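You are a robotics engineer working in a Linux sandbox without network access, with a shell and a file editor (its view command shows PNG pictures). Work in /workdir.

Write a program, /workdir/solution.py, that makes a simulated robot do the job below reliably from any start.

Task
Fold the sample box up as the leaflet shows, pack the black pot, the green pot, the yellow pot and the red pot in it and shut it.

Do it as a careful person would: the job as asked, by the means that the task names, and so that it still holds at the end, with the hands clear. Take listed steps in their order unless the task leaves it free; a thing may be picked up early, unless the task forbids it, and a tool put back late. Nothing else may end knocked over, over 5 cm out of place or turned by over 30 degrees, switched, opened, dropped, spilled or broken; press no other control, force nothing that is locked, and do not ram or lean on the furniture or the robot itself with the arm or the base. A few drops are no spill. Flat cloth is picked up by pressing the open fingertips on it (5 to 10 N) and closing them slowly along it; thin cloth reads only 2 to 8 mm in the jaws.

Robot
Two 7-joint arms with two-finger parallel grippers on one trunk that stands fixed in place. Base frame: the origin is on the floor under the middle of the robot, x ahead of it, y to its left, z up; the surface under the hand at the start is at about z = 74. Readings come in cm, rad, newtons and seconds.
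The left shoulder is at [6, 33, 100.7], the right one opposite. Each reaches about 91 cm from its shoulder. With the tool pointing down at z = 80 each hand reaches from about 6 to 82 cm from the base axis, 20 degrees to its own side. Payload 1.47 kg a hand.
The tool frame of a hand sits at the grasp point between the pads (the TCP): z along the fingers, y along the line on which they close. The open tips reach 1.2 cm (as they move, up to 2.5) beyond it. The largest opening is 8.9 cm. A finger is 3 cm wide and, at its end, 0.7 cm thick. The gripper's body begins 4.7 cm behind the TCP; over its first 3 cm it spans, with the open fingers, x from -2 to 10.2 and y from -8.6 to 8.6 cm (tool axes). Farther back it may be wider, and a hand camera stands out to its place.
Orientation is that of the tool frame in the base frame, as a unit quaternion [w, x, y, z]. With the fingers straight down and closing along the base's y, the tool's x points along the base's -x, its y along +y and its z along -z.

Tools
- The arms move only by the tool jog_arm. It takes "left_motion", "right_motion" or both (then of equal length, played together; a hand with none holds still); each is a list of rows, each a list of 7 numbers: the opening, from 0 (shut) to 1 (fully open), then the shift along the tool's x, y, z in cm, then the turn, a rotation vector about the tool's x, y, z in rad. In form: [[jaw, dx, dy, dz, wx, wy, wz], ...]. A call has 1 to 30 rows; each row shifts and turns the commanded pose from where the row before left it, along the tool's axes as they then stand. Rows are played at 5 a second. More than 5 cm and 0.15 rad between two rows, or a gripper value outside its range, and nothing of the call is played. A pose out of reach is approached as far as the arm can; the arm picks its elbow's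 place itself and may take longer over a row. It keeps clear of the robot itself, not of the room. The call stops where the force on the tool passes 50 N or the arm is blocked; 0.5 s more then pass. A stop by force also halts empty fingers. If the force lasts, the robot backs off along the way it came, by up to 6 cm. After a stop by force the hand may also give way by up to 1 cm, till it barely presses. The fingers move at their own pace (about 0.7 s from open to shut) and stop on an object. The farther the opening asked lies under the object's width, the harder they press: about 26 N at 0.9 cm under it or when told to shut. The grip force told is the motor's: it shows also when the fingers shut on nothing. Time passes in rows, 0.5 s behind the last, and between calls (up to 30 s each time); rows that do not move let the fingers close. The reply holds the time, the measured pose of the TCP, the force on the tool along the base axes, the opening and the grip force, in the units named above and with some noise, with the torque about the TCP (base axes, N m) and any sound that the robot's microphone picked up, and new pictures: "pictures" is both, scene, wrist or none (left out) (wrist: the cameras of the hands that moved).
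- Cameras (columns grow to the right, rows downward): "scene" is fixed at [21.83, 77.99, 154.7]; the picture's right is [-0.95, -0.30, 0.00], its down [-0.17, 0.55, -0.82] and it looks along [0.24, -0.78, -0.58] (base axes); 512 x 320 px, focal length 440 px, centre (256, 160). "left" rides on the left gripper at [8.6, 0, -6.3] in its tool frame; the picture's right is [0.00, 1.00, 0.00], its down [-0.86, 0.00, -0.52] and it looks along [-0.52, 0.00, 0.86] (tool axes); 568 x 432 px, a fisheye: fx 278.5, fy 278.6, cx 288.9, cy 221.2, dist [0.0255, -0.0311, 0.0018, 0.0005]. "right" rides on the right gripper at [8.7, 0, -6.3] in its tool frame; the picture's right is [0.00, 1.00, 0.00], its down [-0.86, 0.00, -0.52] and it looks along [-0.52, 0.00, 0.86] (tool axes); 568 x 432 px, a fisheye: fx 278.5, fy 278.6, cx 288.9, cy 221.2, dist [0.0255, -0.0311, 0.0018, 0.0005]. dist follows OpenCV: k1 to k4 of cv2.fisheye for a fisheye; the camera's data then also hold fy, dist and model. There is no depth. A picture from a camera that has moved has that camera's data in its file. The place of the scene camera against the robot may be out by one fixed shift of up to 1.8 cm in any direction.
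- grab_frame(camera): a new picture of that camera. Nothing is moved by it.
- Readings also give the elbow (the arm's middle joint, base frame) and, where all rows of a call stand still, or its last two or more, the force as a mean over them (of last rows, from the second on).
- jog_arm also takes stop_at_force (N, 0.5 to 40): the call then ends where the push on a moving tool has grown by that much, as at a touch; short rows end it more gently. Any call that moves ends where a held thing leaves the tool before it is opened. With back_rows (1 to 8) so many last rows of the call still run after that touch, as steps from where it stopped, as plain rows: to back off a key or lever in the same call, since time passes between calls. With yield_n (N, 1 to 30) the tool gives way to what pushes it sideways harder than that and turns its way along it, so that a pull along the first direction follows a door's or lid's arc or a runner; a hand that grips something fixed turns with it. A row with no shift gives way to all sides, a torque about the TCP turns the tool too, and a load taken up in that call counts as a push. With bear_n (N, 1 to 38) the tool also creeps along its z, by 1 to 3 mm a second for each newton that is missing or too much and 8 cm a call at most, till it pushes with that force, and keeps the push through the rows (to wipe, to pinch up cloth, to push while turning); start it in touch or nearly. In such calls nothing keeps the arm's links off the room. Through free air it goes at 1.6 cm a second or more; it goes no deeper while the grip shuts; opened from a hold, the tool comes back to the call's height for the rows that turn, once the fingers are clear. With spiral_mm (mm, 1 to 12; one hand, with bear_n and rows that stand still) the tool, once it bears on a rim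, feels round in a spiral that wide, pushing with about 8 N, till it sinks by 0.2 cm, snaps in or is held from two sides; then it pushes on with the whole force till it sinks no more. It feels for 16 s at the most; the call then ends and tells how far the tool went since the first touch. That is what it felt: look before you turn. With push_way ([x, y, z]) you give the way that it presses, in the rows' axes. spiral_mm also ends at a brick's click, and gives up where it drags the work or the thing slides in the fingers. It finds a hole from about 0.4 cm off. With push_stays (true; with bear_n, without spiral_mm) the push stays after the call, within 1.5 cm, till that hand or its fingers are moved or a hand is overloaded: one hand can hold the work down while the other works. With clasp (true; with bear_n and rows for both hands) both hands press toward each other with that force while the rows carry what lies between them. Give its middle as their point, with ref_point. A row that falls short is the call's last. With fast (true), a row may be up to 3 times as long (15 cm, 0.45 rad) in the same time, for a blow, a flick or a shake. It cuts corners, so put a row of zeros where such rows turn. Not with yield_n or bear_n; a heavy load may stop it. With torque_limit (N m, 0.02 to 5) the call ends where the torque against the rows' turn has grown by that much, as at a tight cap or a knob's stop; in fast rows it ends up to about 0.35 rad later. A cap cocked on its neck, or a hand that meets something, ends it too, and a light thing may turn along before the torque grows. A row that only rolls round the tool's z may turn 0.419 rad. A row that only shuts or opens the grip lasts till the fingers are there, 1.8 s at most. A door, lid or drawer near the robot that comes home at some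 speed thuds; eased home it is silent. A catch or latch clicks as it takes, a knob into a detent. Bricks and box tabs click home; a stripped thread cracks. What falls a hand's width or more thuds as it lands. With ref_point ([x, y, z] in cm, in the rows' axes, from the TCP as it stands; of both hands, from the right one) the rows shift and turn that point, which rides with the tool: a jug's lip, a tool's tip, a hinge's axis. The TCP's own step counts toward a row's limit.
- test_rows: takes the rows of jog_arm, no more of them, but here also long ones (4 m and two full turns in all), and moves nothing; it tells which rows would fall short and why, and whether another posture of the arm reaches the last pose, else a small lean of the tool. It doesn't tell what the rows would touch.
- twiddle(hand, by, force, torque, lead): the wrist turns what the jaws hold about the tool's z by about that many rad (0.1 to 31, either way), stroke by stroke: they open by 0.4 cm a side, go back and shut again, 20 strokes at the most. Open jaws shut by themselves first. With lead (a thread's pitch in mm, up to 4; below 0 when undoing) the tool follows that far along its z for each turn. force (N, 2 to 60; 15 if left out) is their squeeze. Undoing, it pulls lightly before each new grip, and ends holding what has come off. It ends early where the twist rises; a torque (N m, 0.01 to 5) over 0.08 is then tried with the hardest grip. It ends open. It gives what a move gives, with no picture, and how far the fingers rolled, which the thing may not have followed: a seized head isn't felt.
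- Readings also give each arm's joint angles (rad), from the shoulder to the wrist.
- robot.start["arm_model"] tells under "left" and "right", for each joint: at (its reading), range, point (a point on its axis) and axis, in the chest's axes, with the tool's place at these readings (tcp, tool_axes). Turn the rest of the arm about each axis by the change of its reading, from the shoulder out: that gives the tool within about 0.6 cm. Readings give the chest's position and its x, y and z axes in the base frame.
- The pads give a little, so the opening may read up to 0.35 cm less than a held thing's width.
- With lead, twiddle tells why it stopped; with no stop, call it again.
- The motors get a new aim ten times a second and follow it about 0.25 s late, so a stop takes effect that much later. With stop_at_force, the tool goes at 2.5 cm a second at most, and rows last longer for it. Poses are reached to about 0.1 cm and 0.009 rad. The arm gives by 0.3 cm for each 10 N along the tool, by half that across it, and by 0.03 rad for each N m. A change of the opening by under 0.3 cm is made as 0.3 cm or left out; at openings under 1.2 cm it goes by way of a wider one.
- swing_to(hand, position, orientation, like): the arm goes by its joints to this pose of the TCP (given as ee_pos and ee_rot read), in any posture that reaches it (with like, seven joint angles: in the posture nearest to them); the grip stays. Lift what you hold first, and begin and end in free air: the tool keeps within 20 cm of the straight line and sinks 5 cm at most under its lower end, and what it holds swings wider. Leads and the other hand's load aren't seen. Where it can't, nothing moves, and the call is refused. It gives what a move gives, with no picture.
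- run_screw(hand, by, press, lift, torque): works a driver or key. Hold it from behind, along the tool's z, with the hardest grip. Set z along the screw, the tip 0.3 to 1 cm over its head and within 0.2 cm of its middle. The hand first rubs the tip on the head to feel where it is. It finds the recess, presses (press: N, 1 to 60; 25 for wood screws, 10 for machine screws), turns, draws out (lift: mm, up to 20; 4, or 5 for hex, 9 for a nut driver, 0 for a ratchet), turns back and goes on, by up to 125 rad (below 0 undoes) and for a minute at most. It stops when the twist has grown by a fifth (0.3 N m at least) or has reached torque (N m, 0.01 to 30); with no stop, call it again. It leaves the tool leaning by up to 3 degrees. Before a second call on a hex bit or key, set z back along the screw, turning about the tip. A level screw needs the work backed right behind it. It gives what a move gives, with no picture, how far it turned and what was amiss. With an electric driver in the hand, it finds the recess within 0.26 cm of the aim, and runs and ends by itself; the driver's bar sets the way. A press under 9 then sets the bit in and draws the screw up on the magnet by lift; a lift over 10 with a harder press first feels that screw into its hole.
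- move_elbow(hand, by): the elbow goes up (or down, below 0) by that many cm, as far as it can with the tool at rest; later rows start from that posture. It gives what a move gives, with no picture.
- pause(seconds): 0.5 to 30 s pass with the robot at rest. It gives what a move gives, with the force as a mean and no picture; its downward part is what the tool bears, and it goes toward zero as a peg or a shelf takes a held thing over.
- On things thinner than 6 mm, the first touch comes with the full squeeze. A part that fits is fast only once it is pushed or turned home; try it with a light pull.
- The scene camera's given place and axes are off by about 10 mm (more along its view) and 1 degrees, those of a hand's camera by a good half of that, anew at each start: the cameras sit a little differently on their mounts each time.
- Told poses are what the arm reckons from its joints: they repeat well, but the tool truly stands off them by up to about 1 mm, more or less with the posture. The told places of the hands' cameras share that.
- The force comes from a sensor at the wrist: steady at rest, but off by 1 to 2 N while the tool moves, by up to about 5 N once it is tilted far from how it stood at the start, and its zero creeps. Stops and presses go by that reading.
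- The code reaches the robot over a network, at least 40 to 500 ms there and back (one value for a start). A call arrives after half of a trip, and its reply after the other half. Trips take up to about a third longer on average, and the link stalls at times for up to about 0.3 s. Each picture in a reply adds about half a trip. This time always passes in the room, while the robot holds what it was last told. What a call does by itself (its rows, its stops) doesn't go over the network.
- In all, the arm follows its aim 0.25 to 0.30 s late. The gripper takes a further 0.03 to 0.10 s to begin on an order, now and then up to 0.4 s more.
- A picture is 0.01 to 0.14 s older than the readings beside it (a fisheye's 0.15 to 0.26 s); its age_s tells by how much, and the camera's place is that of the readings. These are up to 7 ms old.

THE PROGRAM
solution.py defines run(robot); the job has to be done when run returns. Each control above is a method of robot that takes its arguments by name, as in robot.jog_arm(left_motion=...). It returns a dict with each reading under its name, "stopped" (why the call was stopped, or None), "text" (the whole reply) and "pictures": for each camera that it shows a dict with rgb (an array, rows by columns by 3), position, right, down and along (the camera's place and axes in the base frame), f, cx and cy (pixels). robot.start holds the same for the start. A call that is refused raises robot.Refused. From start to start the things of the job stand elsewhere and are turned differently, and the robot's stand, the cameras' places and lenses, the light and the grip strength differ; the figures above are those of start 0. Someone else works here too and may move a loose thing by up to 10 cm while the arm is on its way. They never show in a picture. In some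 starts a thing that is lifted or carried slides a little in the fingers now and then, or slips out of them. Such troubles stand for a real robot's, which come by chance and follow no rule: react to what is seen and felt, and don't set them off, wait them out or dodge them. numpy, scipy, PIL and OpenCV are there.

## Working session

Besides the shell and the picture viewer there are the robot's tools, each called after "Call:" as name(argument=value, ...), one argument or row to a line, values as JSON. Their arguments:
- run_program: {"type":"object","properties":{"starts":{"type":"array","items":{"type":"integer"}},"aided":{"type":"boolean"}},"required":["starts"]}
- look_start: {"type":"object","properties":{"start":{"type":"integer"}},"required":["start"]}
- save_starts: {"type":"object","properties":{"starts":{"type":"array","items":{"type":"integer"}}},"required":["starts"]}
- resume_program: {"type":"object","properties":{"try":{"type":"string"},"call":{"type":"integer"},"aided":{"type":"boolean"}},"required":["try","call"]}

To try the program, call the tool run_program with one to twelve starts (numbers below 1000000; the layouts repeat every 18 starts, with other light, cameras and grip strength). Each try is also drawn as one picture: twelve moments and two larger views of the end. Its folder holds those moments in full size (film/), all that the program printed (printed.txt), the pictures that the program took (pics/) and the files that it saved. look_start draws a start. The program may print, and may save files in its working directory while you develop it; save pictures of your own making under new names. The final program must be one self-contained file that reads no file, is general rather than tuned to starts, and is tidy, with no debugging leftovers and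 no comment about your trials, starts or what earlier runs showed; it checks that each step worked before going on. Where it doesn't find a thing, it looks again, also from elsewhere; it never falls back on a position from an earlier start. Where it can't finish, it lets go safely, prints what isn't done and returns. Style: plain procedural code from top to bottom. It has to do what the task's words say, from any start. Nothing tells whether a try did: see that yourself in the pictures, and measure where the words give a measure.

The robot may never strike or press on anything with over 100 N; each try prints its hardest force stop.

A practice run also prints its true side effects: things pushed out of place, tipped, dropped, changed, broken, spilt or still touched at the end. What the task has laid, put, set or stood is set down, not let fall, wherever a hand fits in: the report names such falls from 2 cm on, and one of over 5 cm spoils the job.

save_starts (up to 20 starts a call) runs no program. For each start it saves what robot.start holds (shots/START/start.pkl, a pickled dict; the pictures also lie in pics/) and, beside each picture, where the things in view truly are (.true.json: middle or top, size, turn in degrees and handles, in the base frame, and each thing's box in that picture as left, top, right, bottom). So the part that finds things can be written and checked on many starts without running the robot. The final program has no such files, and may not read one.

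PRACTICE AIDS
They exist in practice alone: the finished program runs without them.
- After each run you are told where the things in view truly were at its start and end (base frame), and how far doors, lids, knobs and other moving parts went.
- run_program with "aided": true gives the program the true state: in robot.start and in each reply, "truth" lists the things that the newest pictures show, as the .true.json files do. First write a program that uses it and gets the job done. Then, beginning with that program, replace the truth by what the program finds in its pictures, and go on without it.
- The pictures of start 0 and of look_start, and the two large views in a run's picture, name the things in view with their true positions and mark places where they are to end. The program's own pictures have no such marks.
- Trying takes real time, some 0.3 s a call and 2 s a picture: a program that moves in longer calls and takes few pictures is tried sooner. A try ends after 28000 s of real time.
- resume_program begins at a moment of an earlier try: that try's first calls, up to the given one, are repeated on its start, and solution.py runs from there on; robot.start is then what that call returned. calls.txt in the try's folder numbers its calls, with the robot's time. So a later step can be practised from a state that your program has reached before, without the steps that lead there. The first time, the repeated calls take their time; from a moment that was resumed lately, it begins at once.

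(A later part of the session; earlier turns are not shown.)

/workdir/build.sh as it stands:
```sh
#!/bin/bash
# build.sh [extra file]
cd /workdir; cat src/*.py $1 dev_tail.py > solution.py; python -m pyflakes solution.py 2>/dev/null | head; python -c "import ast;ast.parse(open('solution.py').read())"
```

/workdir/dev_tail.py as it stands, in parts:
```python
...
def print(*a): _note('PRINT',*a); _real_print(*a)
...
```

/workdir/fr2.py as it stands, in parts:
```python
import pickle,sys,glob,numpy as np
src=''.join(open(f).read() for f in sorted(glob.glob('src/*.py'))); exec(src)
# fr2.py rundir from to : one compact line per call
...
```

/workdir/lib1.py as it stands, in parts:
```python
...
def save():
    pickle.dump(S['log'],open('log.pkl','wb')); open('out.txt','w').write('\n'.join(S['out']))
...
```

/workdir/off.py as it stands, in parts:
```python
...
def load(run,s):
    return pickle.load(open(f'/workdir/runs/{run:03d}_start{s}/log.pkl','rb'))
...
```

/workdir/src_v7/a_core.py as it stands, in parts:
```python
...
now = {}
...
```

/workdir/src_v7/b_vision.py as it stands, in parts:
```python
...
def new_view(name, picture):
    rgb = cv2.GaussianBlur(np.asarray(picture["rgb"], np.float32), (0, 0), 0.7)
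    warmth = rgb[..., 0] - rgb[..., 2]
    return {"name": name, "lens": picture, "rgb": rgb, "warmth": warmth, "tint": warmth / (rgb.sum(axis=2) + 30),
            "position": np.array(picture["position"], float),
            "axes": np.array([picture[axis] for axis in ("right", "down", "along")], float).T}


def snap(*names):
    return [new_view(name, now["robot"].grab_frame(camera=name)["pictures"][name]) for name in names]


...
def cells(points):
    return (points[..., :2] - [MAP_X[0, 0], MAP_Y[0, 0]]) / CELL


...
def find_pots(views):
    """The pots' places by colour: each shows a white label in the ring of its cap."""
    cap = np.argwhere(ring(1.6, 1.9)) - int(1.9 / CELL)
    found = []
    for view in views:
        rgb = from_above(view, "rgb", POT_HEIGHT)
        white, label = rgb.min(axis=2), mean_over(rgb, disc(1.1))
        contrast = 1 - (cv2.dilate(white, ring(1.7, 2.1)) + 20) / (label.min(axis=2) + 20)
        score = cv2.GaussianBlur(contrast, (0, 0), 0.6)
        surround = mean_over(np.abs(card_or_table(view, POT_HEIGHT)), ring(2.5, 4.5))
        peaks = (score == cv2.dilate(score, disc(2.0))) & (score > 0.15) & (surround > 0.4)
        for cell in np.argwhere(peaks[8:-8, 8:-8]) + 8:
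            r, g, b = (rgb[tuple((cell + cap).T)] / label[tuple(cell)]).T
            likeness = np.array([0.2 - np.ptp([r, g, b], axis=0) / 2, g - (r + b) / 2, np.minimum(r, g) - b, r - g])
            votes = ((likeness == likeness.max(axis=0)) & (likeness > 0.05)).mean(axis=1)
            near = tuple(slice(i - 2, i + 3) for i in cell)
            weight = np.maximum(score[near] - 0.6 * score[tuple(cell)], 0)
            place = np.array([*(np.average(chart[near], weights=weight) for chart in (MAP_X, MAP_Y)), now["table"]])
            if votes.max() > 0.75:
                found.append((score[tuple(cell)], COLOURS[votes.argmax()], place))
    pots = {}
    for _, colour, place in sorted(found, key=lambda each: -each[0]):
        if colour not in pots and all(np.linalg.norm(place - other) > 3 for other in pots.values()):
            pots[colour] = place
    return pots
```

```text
truly, parts that move: sample box inner wall turns from 90 (shut) to 0 (open) degrees: -0 at the start, -0 to 131.3 on the way, 91.3 at the end; sample box wall top turns from 90 (shut) to 0 (open) degrees: -0 at the start, -0.1 to 89.6 on the way, 87.9 at the end; sample box back wall turns from 90 (shut) to 0 (open) degrees: -0 at the start, -1 to 90.5 on the way, 87.7 at the end; sample box left side turns from 90 (shut) to 0 (open) degrees: -0 at the start, -0 to 145.3 on the way, 89.7 at the end; sample box left back ear turns from 90 (shut) to 0 (open) degrees: 0 at the start, -25.4 to 162.8 on the way, 90.4 at the end; sample box front wall turns from 90 (shut) to 0 (open) degrees: -0 at the start, -0.2 to 90.5 on the way, 89.4 at the end; sample box right side turns from 90 (shut) to 0 (open) degrees: -0 at the start, -0 to 143.4 on the way, 89.7 at the end; sample box right back ear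 turns from 90 (shut) to 0 (open) degrees: 0 at the start, -20.4 to 165.2 on the way, 91.8 at the end
put_aside: the red pot was not caught
PRELUDE (37.8, 8, -36) [ 37.5   8.  -36.1] {'green': [66.0, -2.0], 'black': [60.0, 18.0], 'red': [63.0, -22.0], 'yellow': [43.0, 32.0]}
PRELUDE DONE, call 153
The box is folded, packed and shut.

start 388: the program crashed; ended at 175 s after 75 calls; force stops 0; side effects: none; picture: runs/079_start388/film.png
truly, at the start (base frame, cm): sample box middle [44.6, 6.8, 74.1], turned -15.0 degrees; black pot middle [67.5, 26.3, 75.2], turned -176.0 degrees; sample box inside top [44.7, 7.0, 74.3], turned -15.0 degrees; green pot middle [66.8, 17.1, 75.2], turned -130.0 degrees; yellow pot middle [66.2, -0.7, 75.2], turned 104.0 degrees; red pot middle [65.8, -12.4, 75.2], turned 87.0 degrees; sample box right front ear middle [52.0, -6.8, 74.1], turned to -0.0 degrees (shut 90.0, open 0.0); sample box inner wall middle [40.2, -9.6, 74.1], turned to -0.0 degrees (shut 90.0, open 0.0); sample box wall top middle [41.0, -6.8, 74.1], turned to -0.0 degrees (shut 90.0, open 0.0); sample box front wall middle [41.7, -4.0, 74.1], turned to -0.0 degrees (shut 90.0, open 0.0); sample box left lid wing middle [41.1, 30.8, 74.1], turned to 0.0 degrees (shut 90.0, open 0.0); sample box lid middle [50.4, 28.0, 74.1], turned to 0.0 degrees (shut 90.0, open 0.0); sample box left back ear middle [37.2, 20.4, 74.1], turned to 0.0 degrees (shut 90.0, open 0.0); sample box back wall middle [47.6, 17.7, 74.1], turned to -0.0 degrees (shut 90.0, open 0.0); sample box right side middle [55.0, 4.0, 74.1], turned to -0.0 degrees (shut 90.0, open 0.0); sample box left front ear middle [31.4, -1.2, 74.1], turned to -0.0 degrees (shut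 90.0, open 0.0)
truly, at the end (base frame, cm): sample box middle [41.6, -19.1, 74.1], turned 36.0 degrees; black pot middle [67.5, 26.3, 75.2], turned -176.0 degrees; sample box inside top [41.5, -19.0, 74.3], turned 36.0 degrees; green pot middle [66.8, 17.1, 75.2], turned -130.0 degrees; yellow pot middle [66.2, -0.7, 75.2], turned 104.0 degrees; red pot middle [65.8, -12.4, 75.2], turned 87.0 degrees; sample box lid flap middle [22.7, 6.9, 74.2], turned to 0.0 degrees (shut 90.0, open 0.0); sample box inner wall middle [51.6, -32.9, 74.2], turned to -0.0 degrees (shut 90.0, open 0.0); sample box wall top middle [49.9, -30.6, 74.2], turned to -0.0 degrees (shut 90.0, open 0.0); sample box right lid wing middle [36.4, 4.5, 74.2], turned to 0.1 degrees (shut 90.0, open 0.0); sample box right front ear middle [56.9, -21.9, 74.2], turned to 0.3 degrees (shut 90.0, open 0.0); sample box lid middle [28.7, -1.4, 74.1], turned to -0.0 degrees (shut 90.0, open 0.0); sample box front wall middle [48.2, -28.2, 74.2], turned to 0.3 degrees (shut 90.0, open 0.0); sample box left front ear middle [41.1, -33.4, 76.7], turned to -9.1 degrees (shut 90.0, open 0.0); sample box left lid wing middle [20.7, -6.9, 74.1], turned to 0.0 degrees (shut 90.0, open 0.0); sample box right back ear middle [43.7, -3.8, 74.2], turned to 0.2 degrees (shut 90.0, open 0.0)
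truly, parts that move: sample box right front ear turns from 90 (shut) to 0 (open) degrees: -0 at the start, -0 to 0.3 on the way, 0.3 at the end; sample box inner wall turns from 90 (shut) to 0 (open) degrees: -0 at the start, -0 to -0 on the way, -0 at the end; sample box wall top turns from 90 (shut) to 0 (open) degrees: -0 at the start, -0 to -0 on the way, -0 at the end; sample box front wall turns from 90 (shut) to 0 (open) degrees: -0 at the start, -0 to 0.3 on the way, 0.3 at the end; sample box left lid wing turns from 90 (shut) to 0 (open) degrees: 0 at the start, 0 to 0 on the way, 0 at the end; sample box lid turns from 90 (shut) to 0 (open) degrees: 0 at the start, -0.2 to 0 on the way, -0 at the end; sample box left back ear turns from 90 (shut) to 0 (open) degrees: 0 at the start, -22.2 to 0.1 on the way, -9.1 at the end; sample box back wall turns from 90 (shut) to 0 (open) degrees: -0 at the start, -0.3 to 0.2 on the way, 0 at the end
Traceback (most recent call last):
  File "solution.py", line 1411, in run
    if '_GOALS' not in globals() or _prelude(rb): _run(rb)
                                    ~~~~~~~~^^^^
  File "solution.py", line 1334, in _prelude
    look_for_pots(); w=in_the_way(goal)
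    ~~~~~~~~~~~~~^^
  File "solution.py", line 607, in look_for_pots
    need(False, f"these pots were not found: {', '.join(missing)}")
    ~~~~^^^^^^^^^^^^^^^^^^^^^^^^^^^^^^^^^^^^^^^^^^^^^^^^^^^^^^^^^^^
  File "solution.py", line 56, in need
    raise RuntimeError(complaint)
RuntimeError: these pots were not found: green, black

start 390: the program ran to its end; ended at 975 s after 411 calls; force stops 0; side effects: none; picture: runs/079_start390/film.png
truly, at the start (base frame, cm): sample box middle [39.5, -10.8, 74.1], turned -15.0 degrees; black pot middle [61.7, 2.3, 75.2], turned -49.0 degrees; sample box inside top [39.6, -10.6, 74.3], turned -15.0 degrees; green pot middle [59.2, 19.3, 75.2], turned -84.0 degrees; yellow pot middle [63.2, -13.3, 75.2], turned -148.0 degrees; red pot middle [58.0, -23.8, 75.2], turned -73.0 degrees; sample box right front ear middle [46.9, -24.4, 74.1], turned to -0.0 degrees (shut 90.0, open 0.0); sample box lid middle [45.2, 10.4, 74.1], turned to 0.0 degrees (shut 90.0, open 0.0); sample box lid flap middle [47.8, 20.3, 74.1], turned to 0.0 degrees (shut 90.0, open 0.0); sample box wall top middle [35.9, -24.4, 74.1], turned to -0.0 degrees (shut 90.0, open 0.0); sample box front wall middle [36.6, -21.6, 74.1], turned to -0.0 degrees (shut 90.0, open 0.0); sample box right side middle [49.9, -13.6, 74.1], turned to -0.0 degrees (shut 90.0, open 0.0); sample box inner wall middle [35.1, -27.2, 74.1], turned to -0.0 degrees (shut 90.0, open 0.0); sample box left lid wing middle [35.9, 13.2, 74.1], turned to 0.0 degrees (shut 90.0, open 0.0); sample box right lid wing middle [54.6, 8.2, 74.1], turned to 0.0 degrees (shut 90.0, open 0.0); sample box back wall middle [42.4, 0.1, 74.1], turned to -0.0 degrees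 (shut 90.0, open 0.0)
truly, at the end (base frame, cm): sample box inside top [39.7, -5.5, 74.3], turned -1.0 degrees; sample box wall top middle [39.6, -14.0, 79.3], turned to 87.7 degrees (shut 90.0, open 0.0); sample box front wall middle [39.6, -14.4, 76.7], turned to 89.4 degrees (shut 90.0, open 0.0); sample box inner wall middle [39.6, -13.7, 76.8], turned to 91.5 degrees (shut 90.0, open 0.0); sample box lid flap middle [39.6, -13.2, 76.5], turned to 85.1 degrees (shut 90.0, open 0.0); sample box lid middle [39.7, -5.0, 78.9], turned to 94.6 degrees (shut 90.0, open 0.0); sample box left lid wing middle [32.2, -5.1, 76.9], turned to 94.0 degrees (shut 90.0, open 0.0); sample box left side middle [31.6, -5.6, 76.7], turned to 89.7 degrees (shut 90.0, open 0.0); sample box right lid wing middle [47.2, -5.3, 76.9], turned to 95.1 degrees (shut 90.0, open 0.0); sample box right side middle [47.9, -5.8, 76.7], turned to 89.7 degrees (shut 90.0, open 0.0); sample box back wall middle [39.8, 3.1, 76.7], turned to 87.7 degrees (shut 90.0, open 0.0)
truly, parts that move: sample box right front ear turns from 90 (shut) to 0 (open) degrees: -0 at the start, -22.2 to 162.7 on the way, 89.6 at the end; sample box lid turns from 90 (shut) to 0 (open) degrees: 0 at the start, -0.3 to 94.6 on the way, 94.6 at the end; sample box lid flap turns from 90 (shut) to 0 (open) degrees: 0 at the start, 0 to 121.5 on the way, 85.1 at the end; sample box wall top turns from 90 (shut) to 0 (open) degrees: -0 at the start, -0.2 to 89.6 on the way, 87.7 at the end; sample box front wall turns from 90 (shut) to 0 (open) degrees: -0 at the start, -0.1 to 90.5 on the way, 89.4 at the end; sample box right side turns from 90 (shut) to 0 (open) degrees: -0 at the start, -0 to 144.1 on the way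, 89.7 at the end; sample box inner wall turns from 90 (shut) to 0 (open) degrees: -0 at the start, -0 to 130.3 on the way, 91.5 at the end; sample box left lid wing turns from 90 (shut) to 0 (open) degrees: 0 at the start, -0.1 to 164.2 on the way, 94 at the end
PRELUDE (36.8, 12, -36) [ 36.7  12.1 -35.9] {'red': [58.0, -23.0], 'black': [62.0, 2.0], 'green': [62.0, 10.0], 'yellow': [63.0, -13.0]}
PRELUDE DONE, call 77
The box is folded, packed and shut.

start 387: the program ran to its end; ended at 1267 s after 502 calls; force stops 0; side effects: none; picture: runs/079_start387/film.png
truly, at the start (base frame, cm): sample box middle [47.1, -9.7, 74.1], turned 4.0 degrees; black pot middle [65.4, 15.4, 75.2], turned 108.0 degrees; sample box inside top [47.1, -9.5, 74.3], turned 4.0 degrees; green pot middle [57.2, 31.3, 75.2], turned -23.0 degrees; yellow pot middle [64.9, 4.4, 75.2], turned 73.0 degrees; red pot middle [67.0, -8.9, 75.2], turned 153.0 degrees; sample box lid flap middle [45.0, 22.4, 74.1], turned to 0.0 degrees (shut 90.0, open 0.0); sample box lid middle [45.7, 12.2, 74.1], turned to 0.0 degrees (shut 90.0, open 0.0); sample box right lid wing middle [55.3, 13.2, 74.1], turned to 0.0 degrees (shut 90.0, open 0.0); sample box left lid wing middle [36.0, 11.9, 74.1], turned to 0.0 degrees (shut 90.0, open 0.0); sample box left front ear middle [37.1, -21.6, 74.1], turned to -0.0 degrees (shut 90.0, open 0.0); sample box front wall middle [47.8, -20.9, 74.1], turned to -0.0 degrees (shut 90.0, open 0.0); sample box wall top middle [48.0, -23.8, 74.1], turned to -0.0 degrees (shut 90.0, open 0.0); sample box inner wall middle [48.2, -26.6, 74.1], turned to -0.0 degrees (shut 90.0, open 0.0); sample box back wall middle [46.4, 1.5, 74.1],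 turned to -0.0 degrees (shut 90.0, open 0.0); sample box left side middle [36.4, -10.4, 74.1], turned to -0.0 degrees (shut 90.0, open 0.0)
truly, at the end (base frame, cm): sample box inside top [44.2, -6.0, 74.3], turned 0.0 degrees; sample box wall top middle [44.1, -14.5, 79.3], turned to 86.1 degrees (shut 90.0, open 0.0); sample box front wall middle [44.1, -14.8, 76.7], turned to 89.5 degrees (shut 90.0, open 0.0); sample box inner wall middle [44.1, -14.1, 76.8], turned to 93.1 degrees (shut 90.0, open 0.0); sample box lid flap middle [44.1, -13.7, 76.5], turned to 85.2 degrees (shut 90.0, open 0.0); sample box lid middle [44.2, -5.4, 78.9], turned to 94.5 degrees (shut 90.0, open 0.0); sample box left lid wing middle [36.7, -5.6, 76.9], turned to 95.3 degrees (shut 90.0, open 0.0); sample box left side middle [36.0, -6.1, 76.7], turned to 89.7 degrees (shut 90.0, open 0.0); sample box right lid wing middle [51.8, -5.8, 76.9], turned to 93.7 degrees (shut 90.0, open 0.0); sample box right side middle [52.3, -6.2, 76.7], turned to 89.7 degrees (shut 90.0, open 0.0); sample box back wall middle [44.2, 2.6, 76.7], turned to 87.8 degrees (shut 90.0, open 0.0)
truly, parts that move: sample box lid flap turns from 90 (shut) to 0 (open) degrees: 0 at the start, 0 to 122.1 on the way, 85.2 at the end; sample box lid turns from 90 (shut) to 0 (open) degrees: 0 at the start, -0.4 to 94.5 on the way, 94.5 at the end; sample box right lid wing turns from 90 (shut) to 0 (open) degrees: 0 at the start, 0 to 162.9 on the way, 93.7 at the end; sample box left lid wing turns from 90 (shut) to 0 (open) degrees: 0 at the start, -0.1 to 165.5 on the way, 95.3 at the end; sample box left front ear turns from 90 (shut) to 0 (open) degrees: -0 at the start, -37.9 to 164.3 on the way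, 89.6 at the end; sample box front wall turns from 90 (shut) to 0 (open) degrees: -0 at the start, -0.1 to 90.6 on the way, 89.5 at the end; sample box wall top turns from 90 (shut) to 0 (open) degrees: -0 at the start, -0.2 to 87.9 on the way, 86.1 at the end; sample box inner wall turns from 90 (shut) to 0 (open) degrees: -0 at the start, -0 to 134.3 on the way, 93.1 at the end
put_aside: the yellow pot was not caught
PRELUDE (49.8, 14, 25) [49.9 14.1 24.9] {'black': [67.0, 20.0], 'red': [67.0, -13.0], 'yellow': [65.0, -21.0], 'green': [62.0, 32.0]}
PRELUDE DONE, call 154
The box is folded, packed and shut.
```

```bash
cd /workdir && diff -r src src_v7 && echo same; cat pr.sh ctx.sh res.sh; echo; echo ---386; W=230 ./pr.sh 79 386 130 170 | tail -45
```

```text
same
#!/bin/bash
# pr.sh run start [from] [to]
d=runs/$(printf %03d $1)_start$2
awk -v a=${3:-0} -v b=${4:-99999} '{if ($1 ~ /^[0-9]+$/) n=$1; if (n>=a && n<=b) print}' $d/out.txt | sed -E 's/ q=\[[^]]*\]//g; s/, /,/g; s/## stops so far[^#]*//; s/ w=0.0( |$)/ /g; s/ t=[0-9.]*//' | grep -E "${G:-.}" | cut -c1-${W:-230}
#!/bin/bash
# ctx.sh RUN START pattern before after
f=runs/$(printf %03d $1)_start$2/out.txt
n=$(grep -n "$3" $f | head -1 | cut -d: -f1); sed -n "$((n-${4:-8})),$((n+${5:-2}))p" $f | sed -E 's/ q=\[[^]]*\]//g; s/, /,/g; s/ t=[0-9.]*//; s/ w=0.0( |$)/ /g' | cut -c1-${W:-230}
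#!/bin/bash
# res.sh RUN START CALL 'python statements'
cat > /workdir/tmp/x.py <<F
def _go(robot):
$(echo "$4" | sed 's/^/    /')
RESUME=('/workdir/runs/$(printf %03d $1)_start$2/log.pkl',$3,_go)
F
cd /workdir; ./build.sh tmp/x.py

---386
130 attempt.survey.swing | l tip=[-4.99,26.01,31.17] e=[-7.7,2.5,6.8] F=[0.4,-0.2,-0.2] w=8.89
131 attempt.survey.swing | r tip=[-5.0,-26.02,31.27] e=[-4.5,-13.4,4.2] F=[0.1,0.0,-0.1] w=8.89
132 survey.survey_views.travel | l tip=[0.03,19.96,28.13] e=[0.0,-0.0,0.1] F=[0.1,-0.3,-0.2] | r tip=[0.03,-19.96,27.99] e=[0.0,0.0,-0.0] F=[0.1,-0.2,-0.1] 
133 survey.survey_views.snap TRUE sR=86 eRF=-10 box=[54.0,-18.2],-30.0
134 survey.survey_views.snap TRUE sR=86 eRF=-10 box=[54.0,-18.2],-30.0
135 survey.survey_views.travel | l tip=[-6.11,26.56,22.15] e=[-0.0,0.1,0.1] F=[0.4,-0.0,-0.1] | r tip=[9.96,-1.15,22.07] e=[0.1,0.0,0.1] F=[-0.3,-0.1,0.6] 
136 survey.survey_views.snap TRUE sR=86 eRF=-10 eRB=-10 box=[54.0,-18.2],-30.0
137 survey.survey_views.snap TRUE sR=86 eRF=-10 eRB=-10 box=[54.0,-18.2],-30.0
138 feel_table.go_to_lookouts.travel | l tip=[-2.04,24.05,19.11] e=[-0.0,0.1,0.1] F=[0.2,0.3,-0.2] | r tip=[-2.01,-13.97,19.02] e=[-0.0,0.0,0.0] F=[0.3,0.1,0.2] 
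139 feel_table.feel_table.travel | r tip=[-0.01,-3.96,3.0] e=[0.0,0.0,0.0] F=[0.1,-0.2,0.0] 
140 survey.feel_table.feel_table | r tip=[0.06,-3.99,0.25] e=[0.0,-0.0,3.3] F=[0.3,-0.2,0.8] STOP stopped in row 13 (right hand): the force on the tool changed by as much as was asked; the commanded pose now 
141 feel_table.feel_table.travel | r tip=[0.03,-3.97,15.33] e=[-0.0,0.0,0.0] F=[0.0,0.0,-0.2] 
142 survey.survey_views.travel | l tip=[-13.06,22.53,12.99] e=[-0.0,0.0,-0.0] F=[0.3,0.1,0.0] | r tip=[2.96,-5.19,13.0] e=[-0.0,0.0,-0.0] F=[-0.1,-0.0,0.0] 
143 survey.survey_views.snap TRUE sR=86 eRF=-10 eRB=-10 box=[54.0,-18.2],-30.0
144 survey.survey_views.snap TRUE sR=86 eRF=-10 eRB=-10 box=[54.0,-18.2],-30.0
   FIT [53.93,-18.14,-30.27] 1365 0.99 fs=86 ffe=-11 fbe=-10 2.8s {'left': [-0.02,0.0,0.32,-0.76,0.02,0.05],'right': [0.3,0.39,-0.76,-0.12,0.33,0.1]}
145 attempt.go_to_lookouts.travel | l tip=[-5.53,19.96,19.02] e=[-0.1,-0.0,0.0] F=[0.4,-0.0,0.0] | r tip=[-5.49,-10.01,18.95] e=[0.0,-0.0,-0.1] F=[0.1,-0.2,0.3] 
146 find_blank.look.snap TRUE eRF=-10 box=[54.0,-18.2],-30.0
147 find_blank.look.snap TRUE eRF=-10 box=[54.0,-18.2],-30.0
   FIT [53.99,-18.17,-30.25] 534 1.0 fs=86 ffe=-10 fbe=-10 0.7s 
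148 attempt.go_to_lookouts.travel | l tip=[8.0,19.96,19.02] e=[-0.0,-0.0,0.0] F=[0.6,0.6,-0.3] | r tip=[8.03,-10.0,18.98] e=[0.0,-0.0,-0.0] F=[0.1,-0.3,0.4] 
149 make_room.look_for_pots.snap TRUE sR=86 eRF=-10 eRB=-10 box=[54.0,-18.2],-30.0
150 make_room.look_for_pots.snap TRUE sR=86 eRF=-10 eRB=-10 box=[54.0,-18.2],-30.0
   FIT [54.0,-18.17,-30.3] 465 0.98 fs=86 ffe=-11 fbe=-10 0.9s 
151 attempt.go_to_lookouts.travel | l tip=[3.0,29.93,18.98] e=[-0.0,-0.1,-0.0] F=[0.2,0.4,0.0] | r tip=[3.03,-19.9,19.0] e=[0.1,0.1,-0.0] F=[0.3,-0.2,0.5] 
152 make_room.look_for_pots.snap TRUE eRF=-10 box=[54.0,-18.2],-30.0
153 make_room.look_for_pots.snap TRUE eRF=-10 box=[54.0,-18.2],-30.0
   FIT [54.05,-18.17,-30.27] 394 0.99 fs=86 ffe=-9 fbe=-10 0.4s 
154 attempt.go_to_lookouts.travel | l tip=[7.99,16.99,18.99] e=[-0.0,-0.0,-0.0] F=[0.4,0.3,-0.3] | r tip=[7.98,-6.95,19.02] e=[-0.0,0.1,0.0] F=[-0.1,-0.3,0.6] 
155 make_room.look_for_pots.snap TRUE sR=86 eRF=-10 eRB=-10 box=[54.0,-18.2],-30.0
156 make_room.look_for_pots.snap TRUE sR=86 eRF=-10 eRB=-10 box=[54.0,-18.2],-30.0
   FIT [53.96,-18.17,-30.33] 434 0.98 fs=85 ffe=-11 fbe=-9 0.4s 
157 attempt.go_to_lookouts.travel | l tip=[-2.02,20.02,19.0] e=[-0.0,0.0,-0.0] F=[0.3,0.2,-0.3] | r tip=[-2.02,-9.98,19.03] e=[-0.0,0.0,0.0] F=[0.2,-0.3,0.6] 
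158 make_room.look_for_pots.snap TRUE sR=86 eRF=-10 eRB=-10 box=[54.0,-18.2],-30.0
159 make_room.look_for_pots.snap TRUE sR=86 eRF=-10 eRB=-10 box=[54.0,-18.2],-30.0
   FIT [54.01,-18.17,-30.23] 498 0.99 fs=86 ffe=-11 fbe=-10 0.5s 
160 attempt.go_to_lookouts.travel | l tip=[7.98,35.97,18.97] e=[-0.0,-0.0,-0.0] F=[0.4,0.6,0.2] | r tip=[8.08,-25.96,19.02] e=[0.1,-0.0,0.0] F=[0.2,-0.3,0.6] 
161 make_room.look_for_pots.snap TRUE eRF=-10 eRB=-10 box=[54.0,-18.2],-30.0
162 make_room.look_for_pots.snap TRUE eRF=-10 eRB=-10 box=[54.0,-18.2],-30.0
   FIT [54.01,-18.14,-30.39] 377 0.99 fs=85 ffe=-9 fbe=-9 0.6s 
PRINT Gave up: these pots were not found: yellow
PRINT Not done: fold walls,fold lid,pack pots,shut box
163 let_go | l tip=[7.89,35.94,18.96] e=[-0.0,-0.0,-0.0] F=[0.5,0.7,0.0] 
164 let_go | r tip=[8.16,-25.94,19.03] e=[0.0,0.0,0.0] F=[0.2,-0.2,0.5] 
```

```bash
cd /workdir && echo ---388; W=260 ./pr.sh 79 388 48 80; ls runs/079_start388/pics | tail -24
```

```text
---388
48 slide_box.come_down.move | r tip=[-8.44,0.04,2.41] e=[-0.0,0.1,-0.1] F=[0.3,-0.2,0.1] w=3.46
49 attempt.slide_box.move | r tip=[-8.43,0.05,2.4] e=[-0.0,0.1,-0.1] F=[0.4,-0.3,0.2] w=0.28
50 attempt.slide_box.move | l tip=[-15.41,-0.99,23.95] e=[4.9,8.8,-0.1] F=[0.2,-0.4,-1.1] | r tip=[-3.98,-25.14,2.52] e=[-0.1,7.3,-0.1] F=[0.6,0.2,0.2] w=0.28
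51 attempt.slide_box.move | l tip=[-18.01,-10.63,23.95] e=[0.0,0.0,-0.1] F=[0.7,-0.2,-0.4] | r tip=[-2.03,-32.09,2.45] e=[0.0,0.0,-0.1] F=[0.2,-0.7,0.2] w=0.28
52 attempt.slide_box.move | r tip=[-8.35,0.02,2.47] e=[0.0,0.0,-0.1] F=[0.0,-0.6,0.2] w=3.46
53 attempt.go_to_lookouts.travel | l tip=[7.92,20.0,18.93] e=[-0.1,-0.0,-0.1] F=[0.0,-0.3,-0.9] | r tip=[8.04,-10.05,18.92] e=[0.1,-0.0,-0.1] F=[0.2,-0.6,0.0] 
54 go_to_lookouts.straighten.swing | l tip=[7.97,20.03,18.96] e=[-0.0,0.0,-0.0] F=[-0.1,-0.8,-1.4] 
55 go_to_lookouts.straighten.swing | r tip=[8.05,-10.03,19.02] e=[0.1,0.0,0.0] F=[0.1,-0.7,-0.1] 
56 look_for_pots.snap TRUE eLF=-9 box=[41.6,-19.1],36.0
57 look_for_pots.snap TRUE eLF=-9 box=[41.6,-19.1],36.0
   FIT [41.75,-19.08,36.25] 308 1.0 ns=85 nfe=-9 nbe=-9 0.7s 
58 attempt.go_to_lookouts.travel | l tip=[3.02,29.97,19.02] e=[0.0,-0.0,0.0] F=[-0.1,-0.6,-1.0] | r tip=[2.91,-19.98,18.94] e=[-0.1,-0.0,-0.1] F=[0.0,-0.6,-0.1] 
59 go_to_lookouts.straighten.swing | r tip=[3.02,-20.0,19.06] e=[0.0,0.0,0.1] F=[0.1,-0.5,-0.2] 
60 look_for_pots.snap TRUE eLF=-9 box=[41.6,-19.1],36.0
61 look_for_pots.snap TRUE eLF=-9 box=[41.6,-19.1],36.0
   FIT [41.75,-19.05,36.23] 309 0.99 ns=85 nfe=-9 nbe=-9 0.6s 
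62 attempt.go_to_lookouts.travel | l tip=[8.06,16.99,19.07] e=[0.1,0.0,0.1] F=[0.3,-0.8,-1.0] | r tip=[7.96,-6.94,18.88] e=[-0.1,0.0,-0.1] F=[0.5,-0.6,-0.2] 
63 go_to_lookouts.straighten.swing | l tip=[8.05,17.03,19.0] e=[0.0,0.0,-0.0] F=[-0.0,-1.1,-0.8] 
64 go_to_lookouts.straighten.swing | r tip=[8.02,-7.06,19.05] e=[0.0,-0.0,0.0] F=[0.0,-0.6,0.0] 
65 look_for_pots.snap TRUE eLF=-9 box=[41.6,-19.1],36.0
66 look_for_pots.snap TRUE eLF=-9 box=[41.6,-19.1],36.0
   FIT [41.74,-19.07,36.3] 311 1.0 ns=85 nfe=-10 nbe=-9 1.5s 
67 attempt.go_to_lookouts.travel | l tip=[-2.03,20.03,19.0] e=[-0.1,0.0,-0.0] F=[0.3,-1.0,-0.9] | r tip=[-2.03,-9.9,18.91] e=[-0.1,0.1,-0.1] F=[0.2,-0.8,-0.6] 
68 go_to_lookouts.straighten.swing REFUSED it found no way there; nothing moved
69 go_to_lookouts.straighten.swing | r tip=[-1.98,-9.96,19.0] e=[-0.0,0.0,-0.0] F=[0.2,-0.4,-0.1] 
70 look_for_pots.snap TRUE sL=86 eLF=-9 eLB=-9 box=[41.6,-19.1],36.0
71 look_for_pots.snap TRUE sL=86 eLF=-9 eLB=-9 box=[41.6,-19.1],36.0
   FIT [41.68,-19.08,36.28] 335 1.0 ns=86 nfe=-9 nbe=-9 0.5s 
72 attempt.go_to_lookouts.travel | l tip=[8.09,35.96,18.85] e=[0.1,0.0,-0.2] F=[-0.1,-0.7,-1.1] | r tip=[7.92,-26.03,19.1] e=[-0.1,-0.1,0.1] F=[-0.1,-0.6,-0.1] 
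73 go_to_lookouts.straighten.swing | r tip=[7.99,-26.02,18.99] e=[-0.0,-0.0,-0.0] F=[0.1,-0.4,0.1] 
74 look_for_pots.snap TRUE eLF=-9 box=[41.6,-19.1],36.0
75 look_for_pots.snap TRUE eLF=-9 box=[41.6,-19.1],36.0
   FIT [41.73,-19.05,36.16] 274 1.0 ns=85 nfe=-9 nbe=-9 0.9s 
059_left.json
059_left.png
060_right.json
060_right.png
075_left.json
075_left.png
076_right.json
076_right.png
080_left.json
080_left.png
081_right.json
081_right.png
085_left.json
085_left.png
086_right.json
086_right.png
091_left.json
091_left.png
092_right.json
092_right.png
096_left.json
096_left.png
097_right.json
097_right.png
```

```bash
cd /workdir && python3 - <<'EOF'
import glob
from PIL import Image
def sheet(d,n,out):
    f=sorted(glob.glob(d+'/pics/*.png'))[-n:]
    im=Image.new('RGB',(5*340,2*259))
    for i,p in enumerate(f): im.paste(Image.open(p).resize((340,259)),((i//2)*340,(i%2)*259))
    im.save(out)
sheet('runs/079_start388',10,'tmp/a.png'); sheet('runs/079_start386',10,'tmp/b.png')
a,b=Image.open('tmp/a.png'),Image.open('tmp/b.png')
im=Image.new('RGB',(a.width,2*a.height)); im.paste(a,(0,0)); im.paste(b,(0,a.height)); im.save('tmp/c.png')
EOF
```

```text
(no output)
```

View /workdir/tmp/c.png

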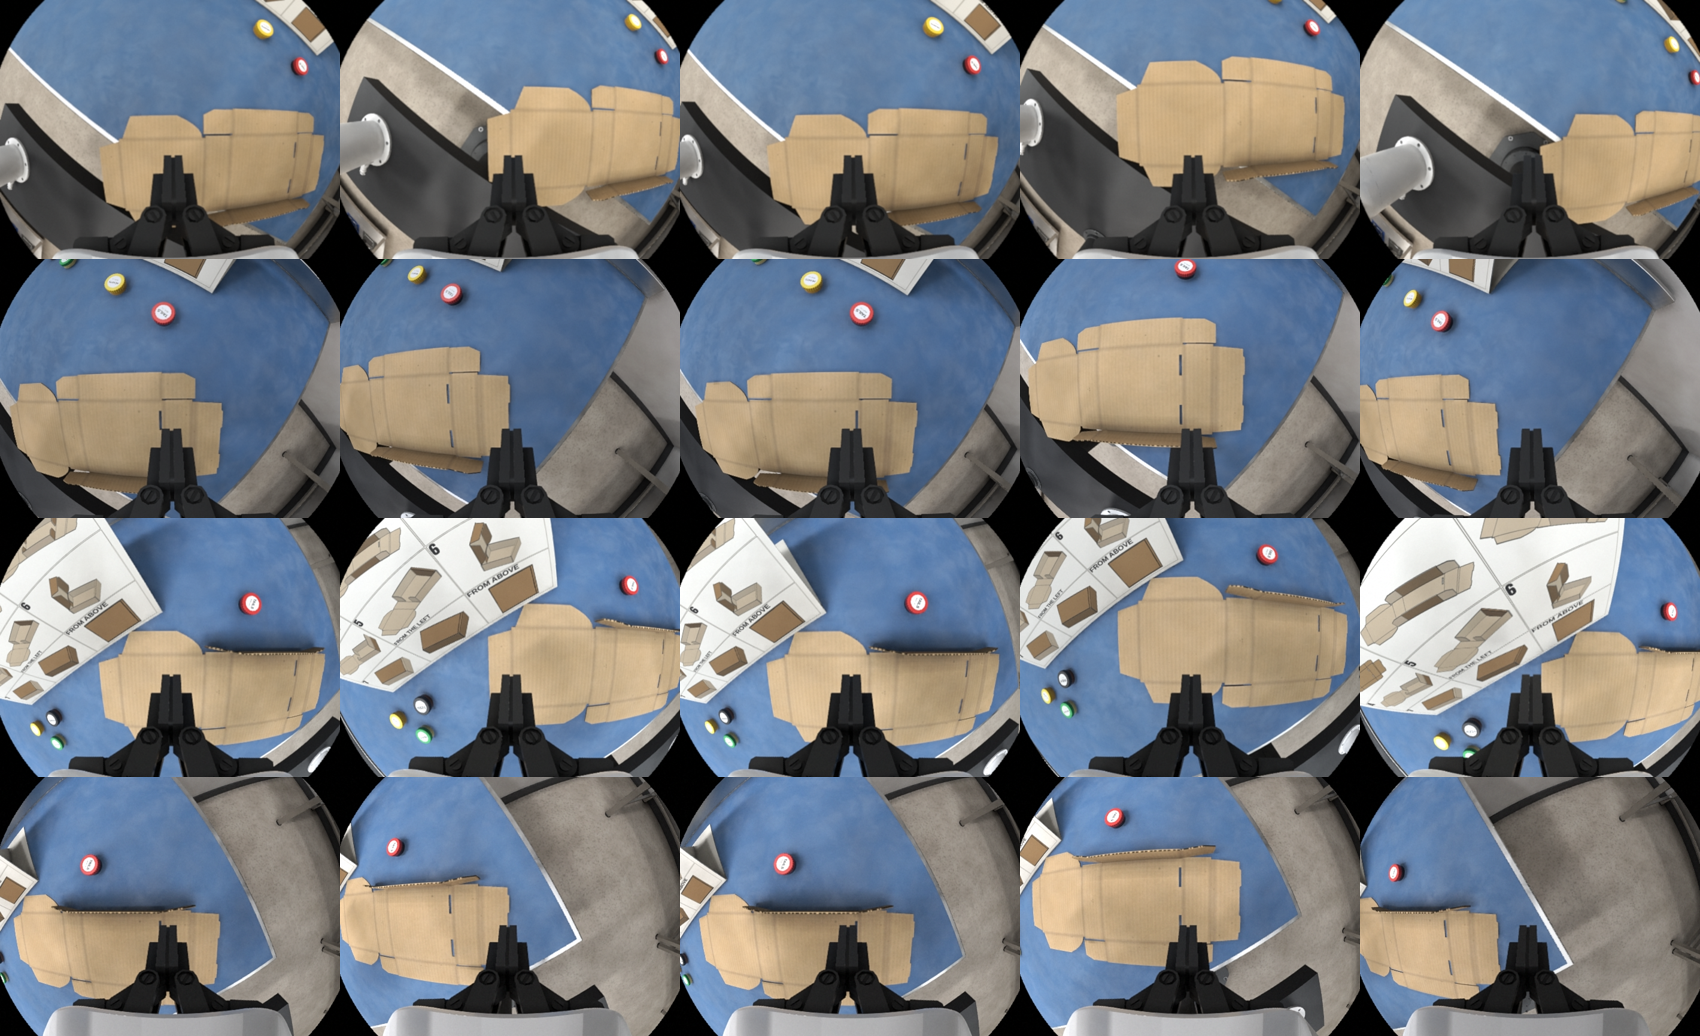

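```bash
cd /workdir && echo ---391; W=330 ./pr.sh 79 391 108 137 | grep -v TRUE | tail -32; echo; echo ---381; W=330 ./ctx.sh 79 381 'passed its limit' 14 8
```

```text
---391
110 put_aside.pick_pot.travel | r tip=[23.58,-3.89,10.17] e=[0.2,-0.0,0.1] F=[-0.1,-0.1,0.0] w=6.05
112 put_aside.pick_pot.move | r tip=[23.57,-3.98,4.19] e=[0.2,0.1,0.1] F=[-0.2,-0.1,0.1] w=6.05
113 put_aside.pick_pot.move | r tip=[23.51,-3.97,1.17] e=[0.1,0.0,0.1] F=[-0.0,-0.2,-0.1] w=6.05
114 put_aside.pick_pot.move | r tip=[23.65,-3.96,0.9] e=[0.2,0.0,0.1] F=[-0.2,0.5,0.2] w=3.97
115 put_aside.carry.move | r tip=[19.01,-33.72,4.29] e=[0.3,0.1,0.3] F=[-0.4,-0.3,-0.9] w=3.97
116 attempt.put_aside.set_down | r tip=[18.98,-33.8,1.25] e=[0.2,0.2,0.2] F=[-0.1,-0.1,-0.6] w=3.97
117 attempt.put_aside.set_down | r tip=[19.01,-33.77,1.0] e=[0.3,0.2,0.2] F=[-0.2,-0.2,-0.3] w=3.97
118 attempt.put_aside.set_down | r tip=[19.0,-33.8,0.92] e=[0.2,0.2,0.3] F=[-0.7,0.6,2.6] w=3.97
119 attempt.put_aside.set_down | r tip=[18.96,-33.81,0.92] e=[0.2,0.2,0.2] F=[-0.1,-0.0,-0.1] w=4.83
120 attempt.put_aside.set_down | r tip=[18.92,-33.69,8.92] e=[0.2,0.1,0.2] F=[0.1,0.0,-0.1] w=4.83
121 attempt.go_to_lookouts.travel | l tip=[-2.01,-20.83,23.97] e=[-12.2,7.5,5.2] F=[0.5,-0.0,0.2] | r tip=[19.0,-33.71,10.88] e=[-5.7,54.5,-8.1] F=[-0.3,-0.1,-0.3] ## left hand out of reach,approached as far as the arm can: row 2 (row 2: the arm would meet the other arm; short by 3.1 cm and 0.0 rad) ## right hand out of reach,ap
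122 attempt.go_to_lookouts.travel | l tip=[-1.28,-20.08,23.59] e=[-11.3,7.0,4.8] F=[0.3,-0.5,0.2] | r tip=[19.0,-33.71,10.88] e=[-5.7,54.5,-8.1] F=[-0.3,-0.2,-0.3] ## right hand out of reach,approached as far as the arm can: row 1 (row 1: the arm would meet the other arm; short by 4.0 cm and 0.0 rad)
123 attempt.go_to_lookouts.travel | l tip=[-0.7,-19.29,23.27] e=[-10.6,6.4,4.4] F=[0.2,-0.2,0.2] | r tip=[18.85,-33.12,10.97] e=[-5.7,53.9,-8.0] F=[-0.1,-0.1,-0.3] ## right hand out of reach,approached as far as the arm can: row 1 (row 1: the arm would meet the other arm; short by 3.3 cm and 0.0 rad)
PRINT go_to_lookouts: a pose was out of reach
124 look_for_pots.attempt.let_go | r tip=[18.89,-33.1,10.98] e=[0.0,-0.0,-0.0] F=[0.0,-0.1,0.0] 
125 look_for_pots.attempt.let_go | l tip=[-0.7,-19.38,23.27] e=[-0.0,0.1,0.0] F=[0.1,-0.4,0.0] 
126 attempt.go_to_lookouts.travel | l tip=[-0.7,-19.38,23.27] e=[-2.8,-1.5,4.4] F=[-0.0,-0.2,-0.1] | r tip=[18.88,-33.1,10.98] e=[-3.9,64.9,-8.0] F=[-0.0,-0.2,-0.2] STOP stopped in row 2 (left hand): the arm was blocked (arm near the other arm); the commanded pose is now the meas ## left hand out of reach,approached as far as th
PRINT go_to_lookouts: a move was stopped (stopped in row 2 (left hand): the arm was blocked (arm near the other arm); the commanded pose is now the measured one)
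127 look_for_pots.attempt.let_go | r tip=[18.88,-33.1,10.98] e=[0.0,0.0,-0.0] F=[0.0,-0.1,-0.2] 
128 look_for_pots.attempt.let_go | l tip=[-0.7,-19.38,23.27] e=[0.0,0.0,0.0] F=[-0.0,-0.2,-0.4] 
129 attempt.go_to_lookouts.travel | l tip=[-0.7,-19.38,23.27] e=[-11.5,9.3,4.4] F=[-0.0,-0.5,0.1] | r tip=[18.88,-33.1,10.98] e=[-4.8,51.0,-8.0] F=[-0.0,-0.2,-0.2] STOP stopped in row 2 (left hand): the arm was blocked (arm near the other arm); the commanded pose is now the meas ## left hand out of reach,approached as far as the
PRINT go_to_lookouts: a move was stopped (stopped in row 2 (left hand): the arm was blocked (arm near the other arm); the commanded pose is now the measured one)
130 look_for_pots.attempt.let_go | r tip=[18.88,-33.1,10.98] e=[0.0,0.0,-0.0] F=[-0.1,-0.1,-0.2] 
131 look_for_pots.attempt.let_go | l tip=[-0.7,-19.38,23.27] e=[0.0,0.0,0.0] F=[-0.3,-0.4,-0.1] 
132 attempt.go_to_lookouts.travel | l tip=[-0.7,-19.38,23.27] e=[-1.1,9.5,4.4] F=[0.0,-0.1,0.4] | r tip=[18.88,-33.1,10.98] e=[3.9,56.9,-8.0] F=[-0.2,-0.1,0.1] STOP stopped in row 2 (left hand): the arm was blocked (arm near the other arm); the commanded pose is now the meas ## left hand out of reach,approached as far as the arm
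PRINT go_to_lookouts: a move was stopped (stopped in row 2 (left hand): the arm was blocked (arm near the other arm); the commanded pose is now the measured one)
133 look_for_pots.attempt.let_go | r tip=[18.88,-33.1,10.97] e=[0.0,0.0,-0.0] F=[-0.1,-0.1,0.0] 
134 look_for_pots.attempt.let_go | l tip=[-0.7,-19.38,23.27] e=[0.0,0.0,0.0] F=[0.0,0.0,0.2] 
135 attempt.go_to_lookouts.travel | l tip=[-0.7,-19.38,23.27] e=[-5.8,-8.8,4.4] F=[-0.2,-0.1,0.2] | r tip=[18.88,-33.1,10.98] e=[-10.5,69.2,-8.0] F=[-0.1,-0.0,0.0] STOP stopped in row 2 (left hand): the arm was blocked (arm near the other arm); the commanded pose is now the meas ## left hand out of reach,approached as far as the
PRINT go_to_lookouts: a move was stopped (stopped in row 2 (left hand): the arm was blocked (arm near the other arm); the commanded pose is now the measured one)
136 look_for_pots.attempt.let_go | r tip=[18.88,-33.1,10.98] e=[0.0,0.0,-0.0] F=[-0.2,-0.1,0.0] 
137 look_for_pots.attempt.let_go | l tip=[-0.7,-19.38,23.27] e=[0.0,0.0,0.0] F=[-0.3,0.1,0.3] 

---381
217 hold_down.press.move | r tip=[-2.97,0.74,0.7] e=[0.3,0.2,0.6] F=[-2.1,8.4,33.4] 
218 hold_down.press.move | r tip=[-2.97,0.73,0.7] e=[0.4,0.2,0.7] F=[-0.4,7.7,36.5] 
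219 lift_edge.feel_edge.move | l tip=[13.11,0.08,0.33] e=[0.1,-0.2,0.6] F=[0.1,-0.2,7.7] 
220 lift_edge.feel_edge.move | l tip=[15.23,0.13,0.08] e=[-0.2,-0.0,-0.1] F=[0.3,0.1,0.2] 
221 lift_edge.feel_edge.move | l tip=[15.29,0.15,0.15] e=[-0.1,-0.1,-0.1] F=[0.2,0.2,0.4] 
222 lift_edge.feel_edge.move | l tip=[14.52,0.06,0.31] e=[0.4,-0.2,0.3] F=[9.2,0.5,0.5] 
223 lift_edge.feel_edge.move | l tip=[14.53,0.08,0.11] e=[0.0,-0.1,0.1] F=[2.8,-0.2,1.2] 
224 fold_panel.lift_edge.move | l tip=[14.52,0.06,0.19] e=[1.1,-0.5,0.8] F=[20.8,1.1,0.6] 
225 fold_panel.lift_edge.move | l tip=[12.61,0.01,4.1] e=[0.6,-0.3,0.8] F=[11.0,-0.2,6.7] 
226 fold_panel.lift_edge.move | l tip=[14.91,0.2,3.52] e=[-0.2,-0.1,-0.0] F=[0.3,0.4,0.2] 
227 fold_panel.push_up.move | l tip=[10.37,-5.84,3.57] e=[0.1,-0.2,0.2] F=[3.9,0.6,2.5] 
228 fold_inward.fold_panel.move | l tip=[6.72,-5.53,2.16] e=[0.5,-0.3,0.9] F=[6.1,-0.2,10.4] 
229 fold_inward.fold_panel.wait
230 fold_inward.fold_panel.move | l tip=[11.12,-6.29,3.28] e=[-0.1,-0.1,0.0] F=[-0.2,1.0,0.5] 
231 attempt.go_to_lookouts.travel | l tip=[11.12,-6.28,3.23] e=[12.9,-11.6,-15.8] F=[0.3,0.6,0.4] | r tip=[-3.04,0.57,0.74] e=[12.3,14.2,-18.4] F=[0.3,2.6,5.0] STOP stopped in row 1 (right hand): the force on the tool passed its limit at 56 N (the readings are from after the
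PRINT go_to_lookouts: a move was stopped (stopped in row 1 (right hand): the force on the tool passed its limit at 56 N (the readings are from after the stop); the commanded pose is now the measured one)
232 look.attempt.let_go | l tip=[11.08,-6.3,10.98] e=[-0.0,0.0,-0.0] F=[0.1,0.7,-0.1] 
233 look.attempt.let_go | r tip=[-2.98,0.61,11.02] e=[0.0,-0.1,-0.0] F=[0.6,0.2,-0.7] 
234 attempt.go_to_lookouts.travel | l tip=[-3.01,-7.12,18.97] e=[0.1,0.1,-0.0] F=[0.5,0.4,0.3] | r tip=[-3.01,16.94,18.95] e=[0.0,0.1,-0.1] F=[0.3,-0.2,0.0] 
235 work.look.snap TRUE sR=89 sL=86 eRF=-24 eLF=-10 eRB=-24 box=[36.3,-9.0],148.0
236 work.look.snap TRUE sR=89 sL=86 eRF=-24 eLF=-10 eRB=-24 box=[36.3,-9.0],148.0
   FIT [36.42,-9.04,-31.81] 436 0.99 ns=89 nfe=-25 nbe=-24 fs=86 ffe=-11 fbe=-10 0.7s 
237 attempt.go_to_lookouts.travel | l tip=[7.96,-10.03,18.93] e=[-0.0,0.0,-0.1] F=[0.5,0.5,1.5] | r tip=[7.99,20.0,18.86] e=[-0.0,-0.0,-0.1] F=[-0.3,0.1,-0.1] 
```

```bash
cd /workdir && cat > tmp/dbg.py <<'EOF'
import pickle,sys,numpy as np,glob
src=''.join(open(f).read() for f in sorted(glob.glob('src/*.py')))
src=src.replace("            if votes.max() > 0.75:","            print('   cand',np.round(place[:2],1),round(float(score[tuple(cell)]),2),np.round(votes,2))\n            if votes.max() > 0.75:")
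src=src.replace("        for cell in np.argwhere(peaks[8:-8","        c=tuple(np.round(cells(np.array([71.7,38.0]))).astype(int)); sl=tuple(slice(i-6,i+7) for i in c); print(view['name'],'at yellow: score',score[sl].max().round(2),'surround',surround[c].round(2),'eye',np.round(view['position'],0))\n        for cell in np.argwhere(peaks[8:-8")
exec(src)
L=pickle.load(open('runs/079_start386/log.pkl','rb'))
for l in L:
    if l['name']=='grab_frame' and l['n']>=149 and l['kw']['camera']=='left':
        now.update(l['now']); v=new_view('left',l['r']['pictures']['left']); print(l['n']); find_pots([v])
EOF
python3 tmp/dbg.py
```

```text
149
left at yellow: score 0.18 surround 0.96 eye [ 75.  -7. 104.]
   cand [65.9 32.8] 0.32 [0.08 0.92 0.   0.  ]
   cand [ 71.8 -21.9] 0.46 [0. 0. 0. 1.]
   cand [71.8 37.9] 0.18 [0.46 0.   0.54 0.  ]
   cand [72.  27.6] 0.42 [1. 0. 0. 0.]
152
left at yellow: score 0.23 surround 0.96 eye [ 75.   4. 105.]
   cand [65.9 32.9] 0.35 [0. 1. 0. 0.]
   cand [ 71.8 -22.1] 0.42 [0. 0. 0. 1.]
   cand [71.8 38. ] 0.23 [0.25 0.   0.75 0.  ]
   cand [72.  27.8] 0.42 [1. 0. 0. 0.]
155
left at yellow: score 0.18 surround 0.97 eye [ 73. -10. 105.]
   cand [65.9 32.8] 0.31 [0.12 0.88 0.   0.  ]
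   cand [ 71.8 -22. ] 0.49 [0. 0. 0. 1.]
   cand [71.8 37.9] 0.18 [0.46 0.   0.54 0.  ]
   cand [71.9 27.7] 0.4 [1. 0. 0. 0.]
158
left at yellow: score 0.23 surround 0.97 eye [ 66.  -2. 105.]
   cand [65.9 32.9] 0.37 [0.02 0.98 0.   0.  ]
   cand [ 71.8 -22. ] 0.45 [0. 0. 0. 1.]
   cand [71.8 37.9] 0.23 [0.4 0.  0.6 0. ]
   cand [71.9 27.8] 0.43 [1. 0. 0. 0.]
161
left at yellow: score 0.2 surround 0.94 eye [ 83.   7. 104.]
   cand [66.8 33.1] 0.28 [0.54 0.23 0.   0.  ]
   cand [ 71.8 -22.1] 0.38 [0. 0. 0. 1.]
   cand [71.9 38. ] 0.2 [0.35 0.   0.65 0.  ]
   cand [72.1 27.8] 0.43 [1. 0. 0. 0.]
```

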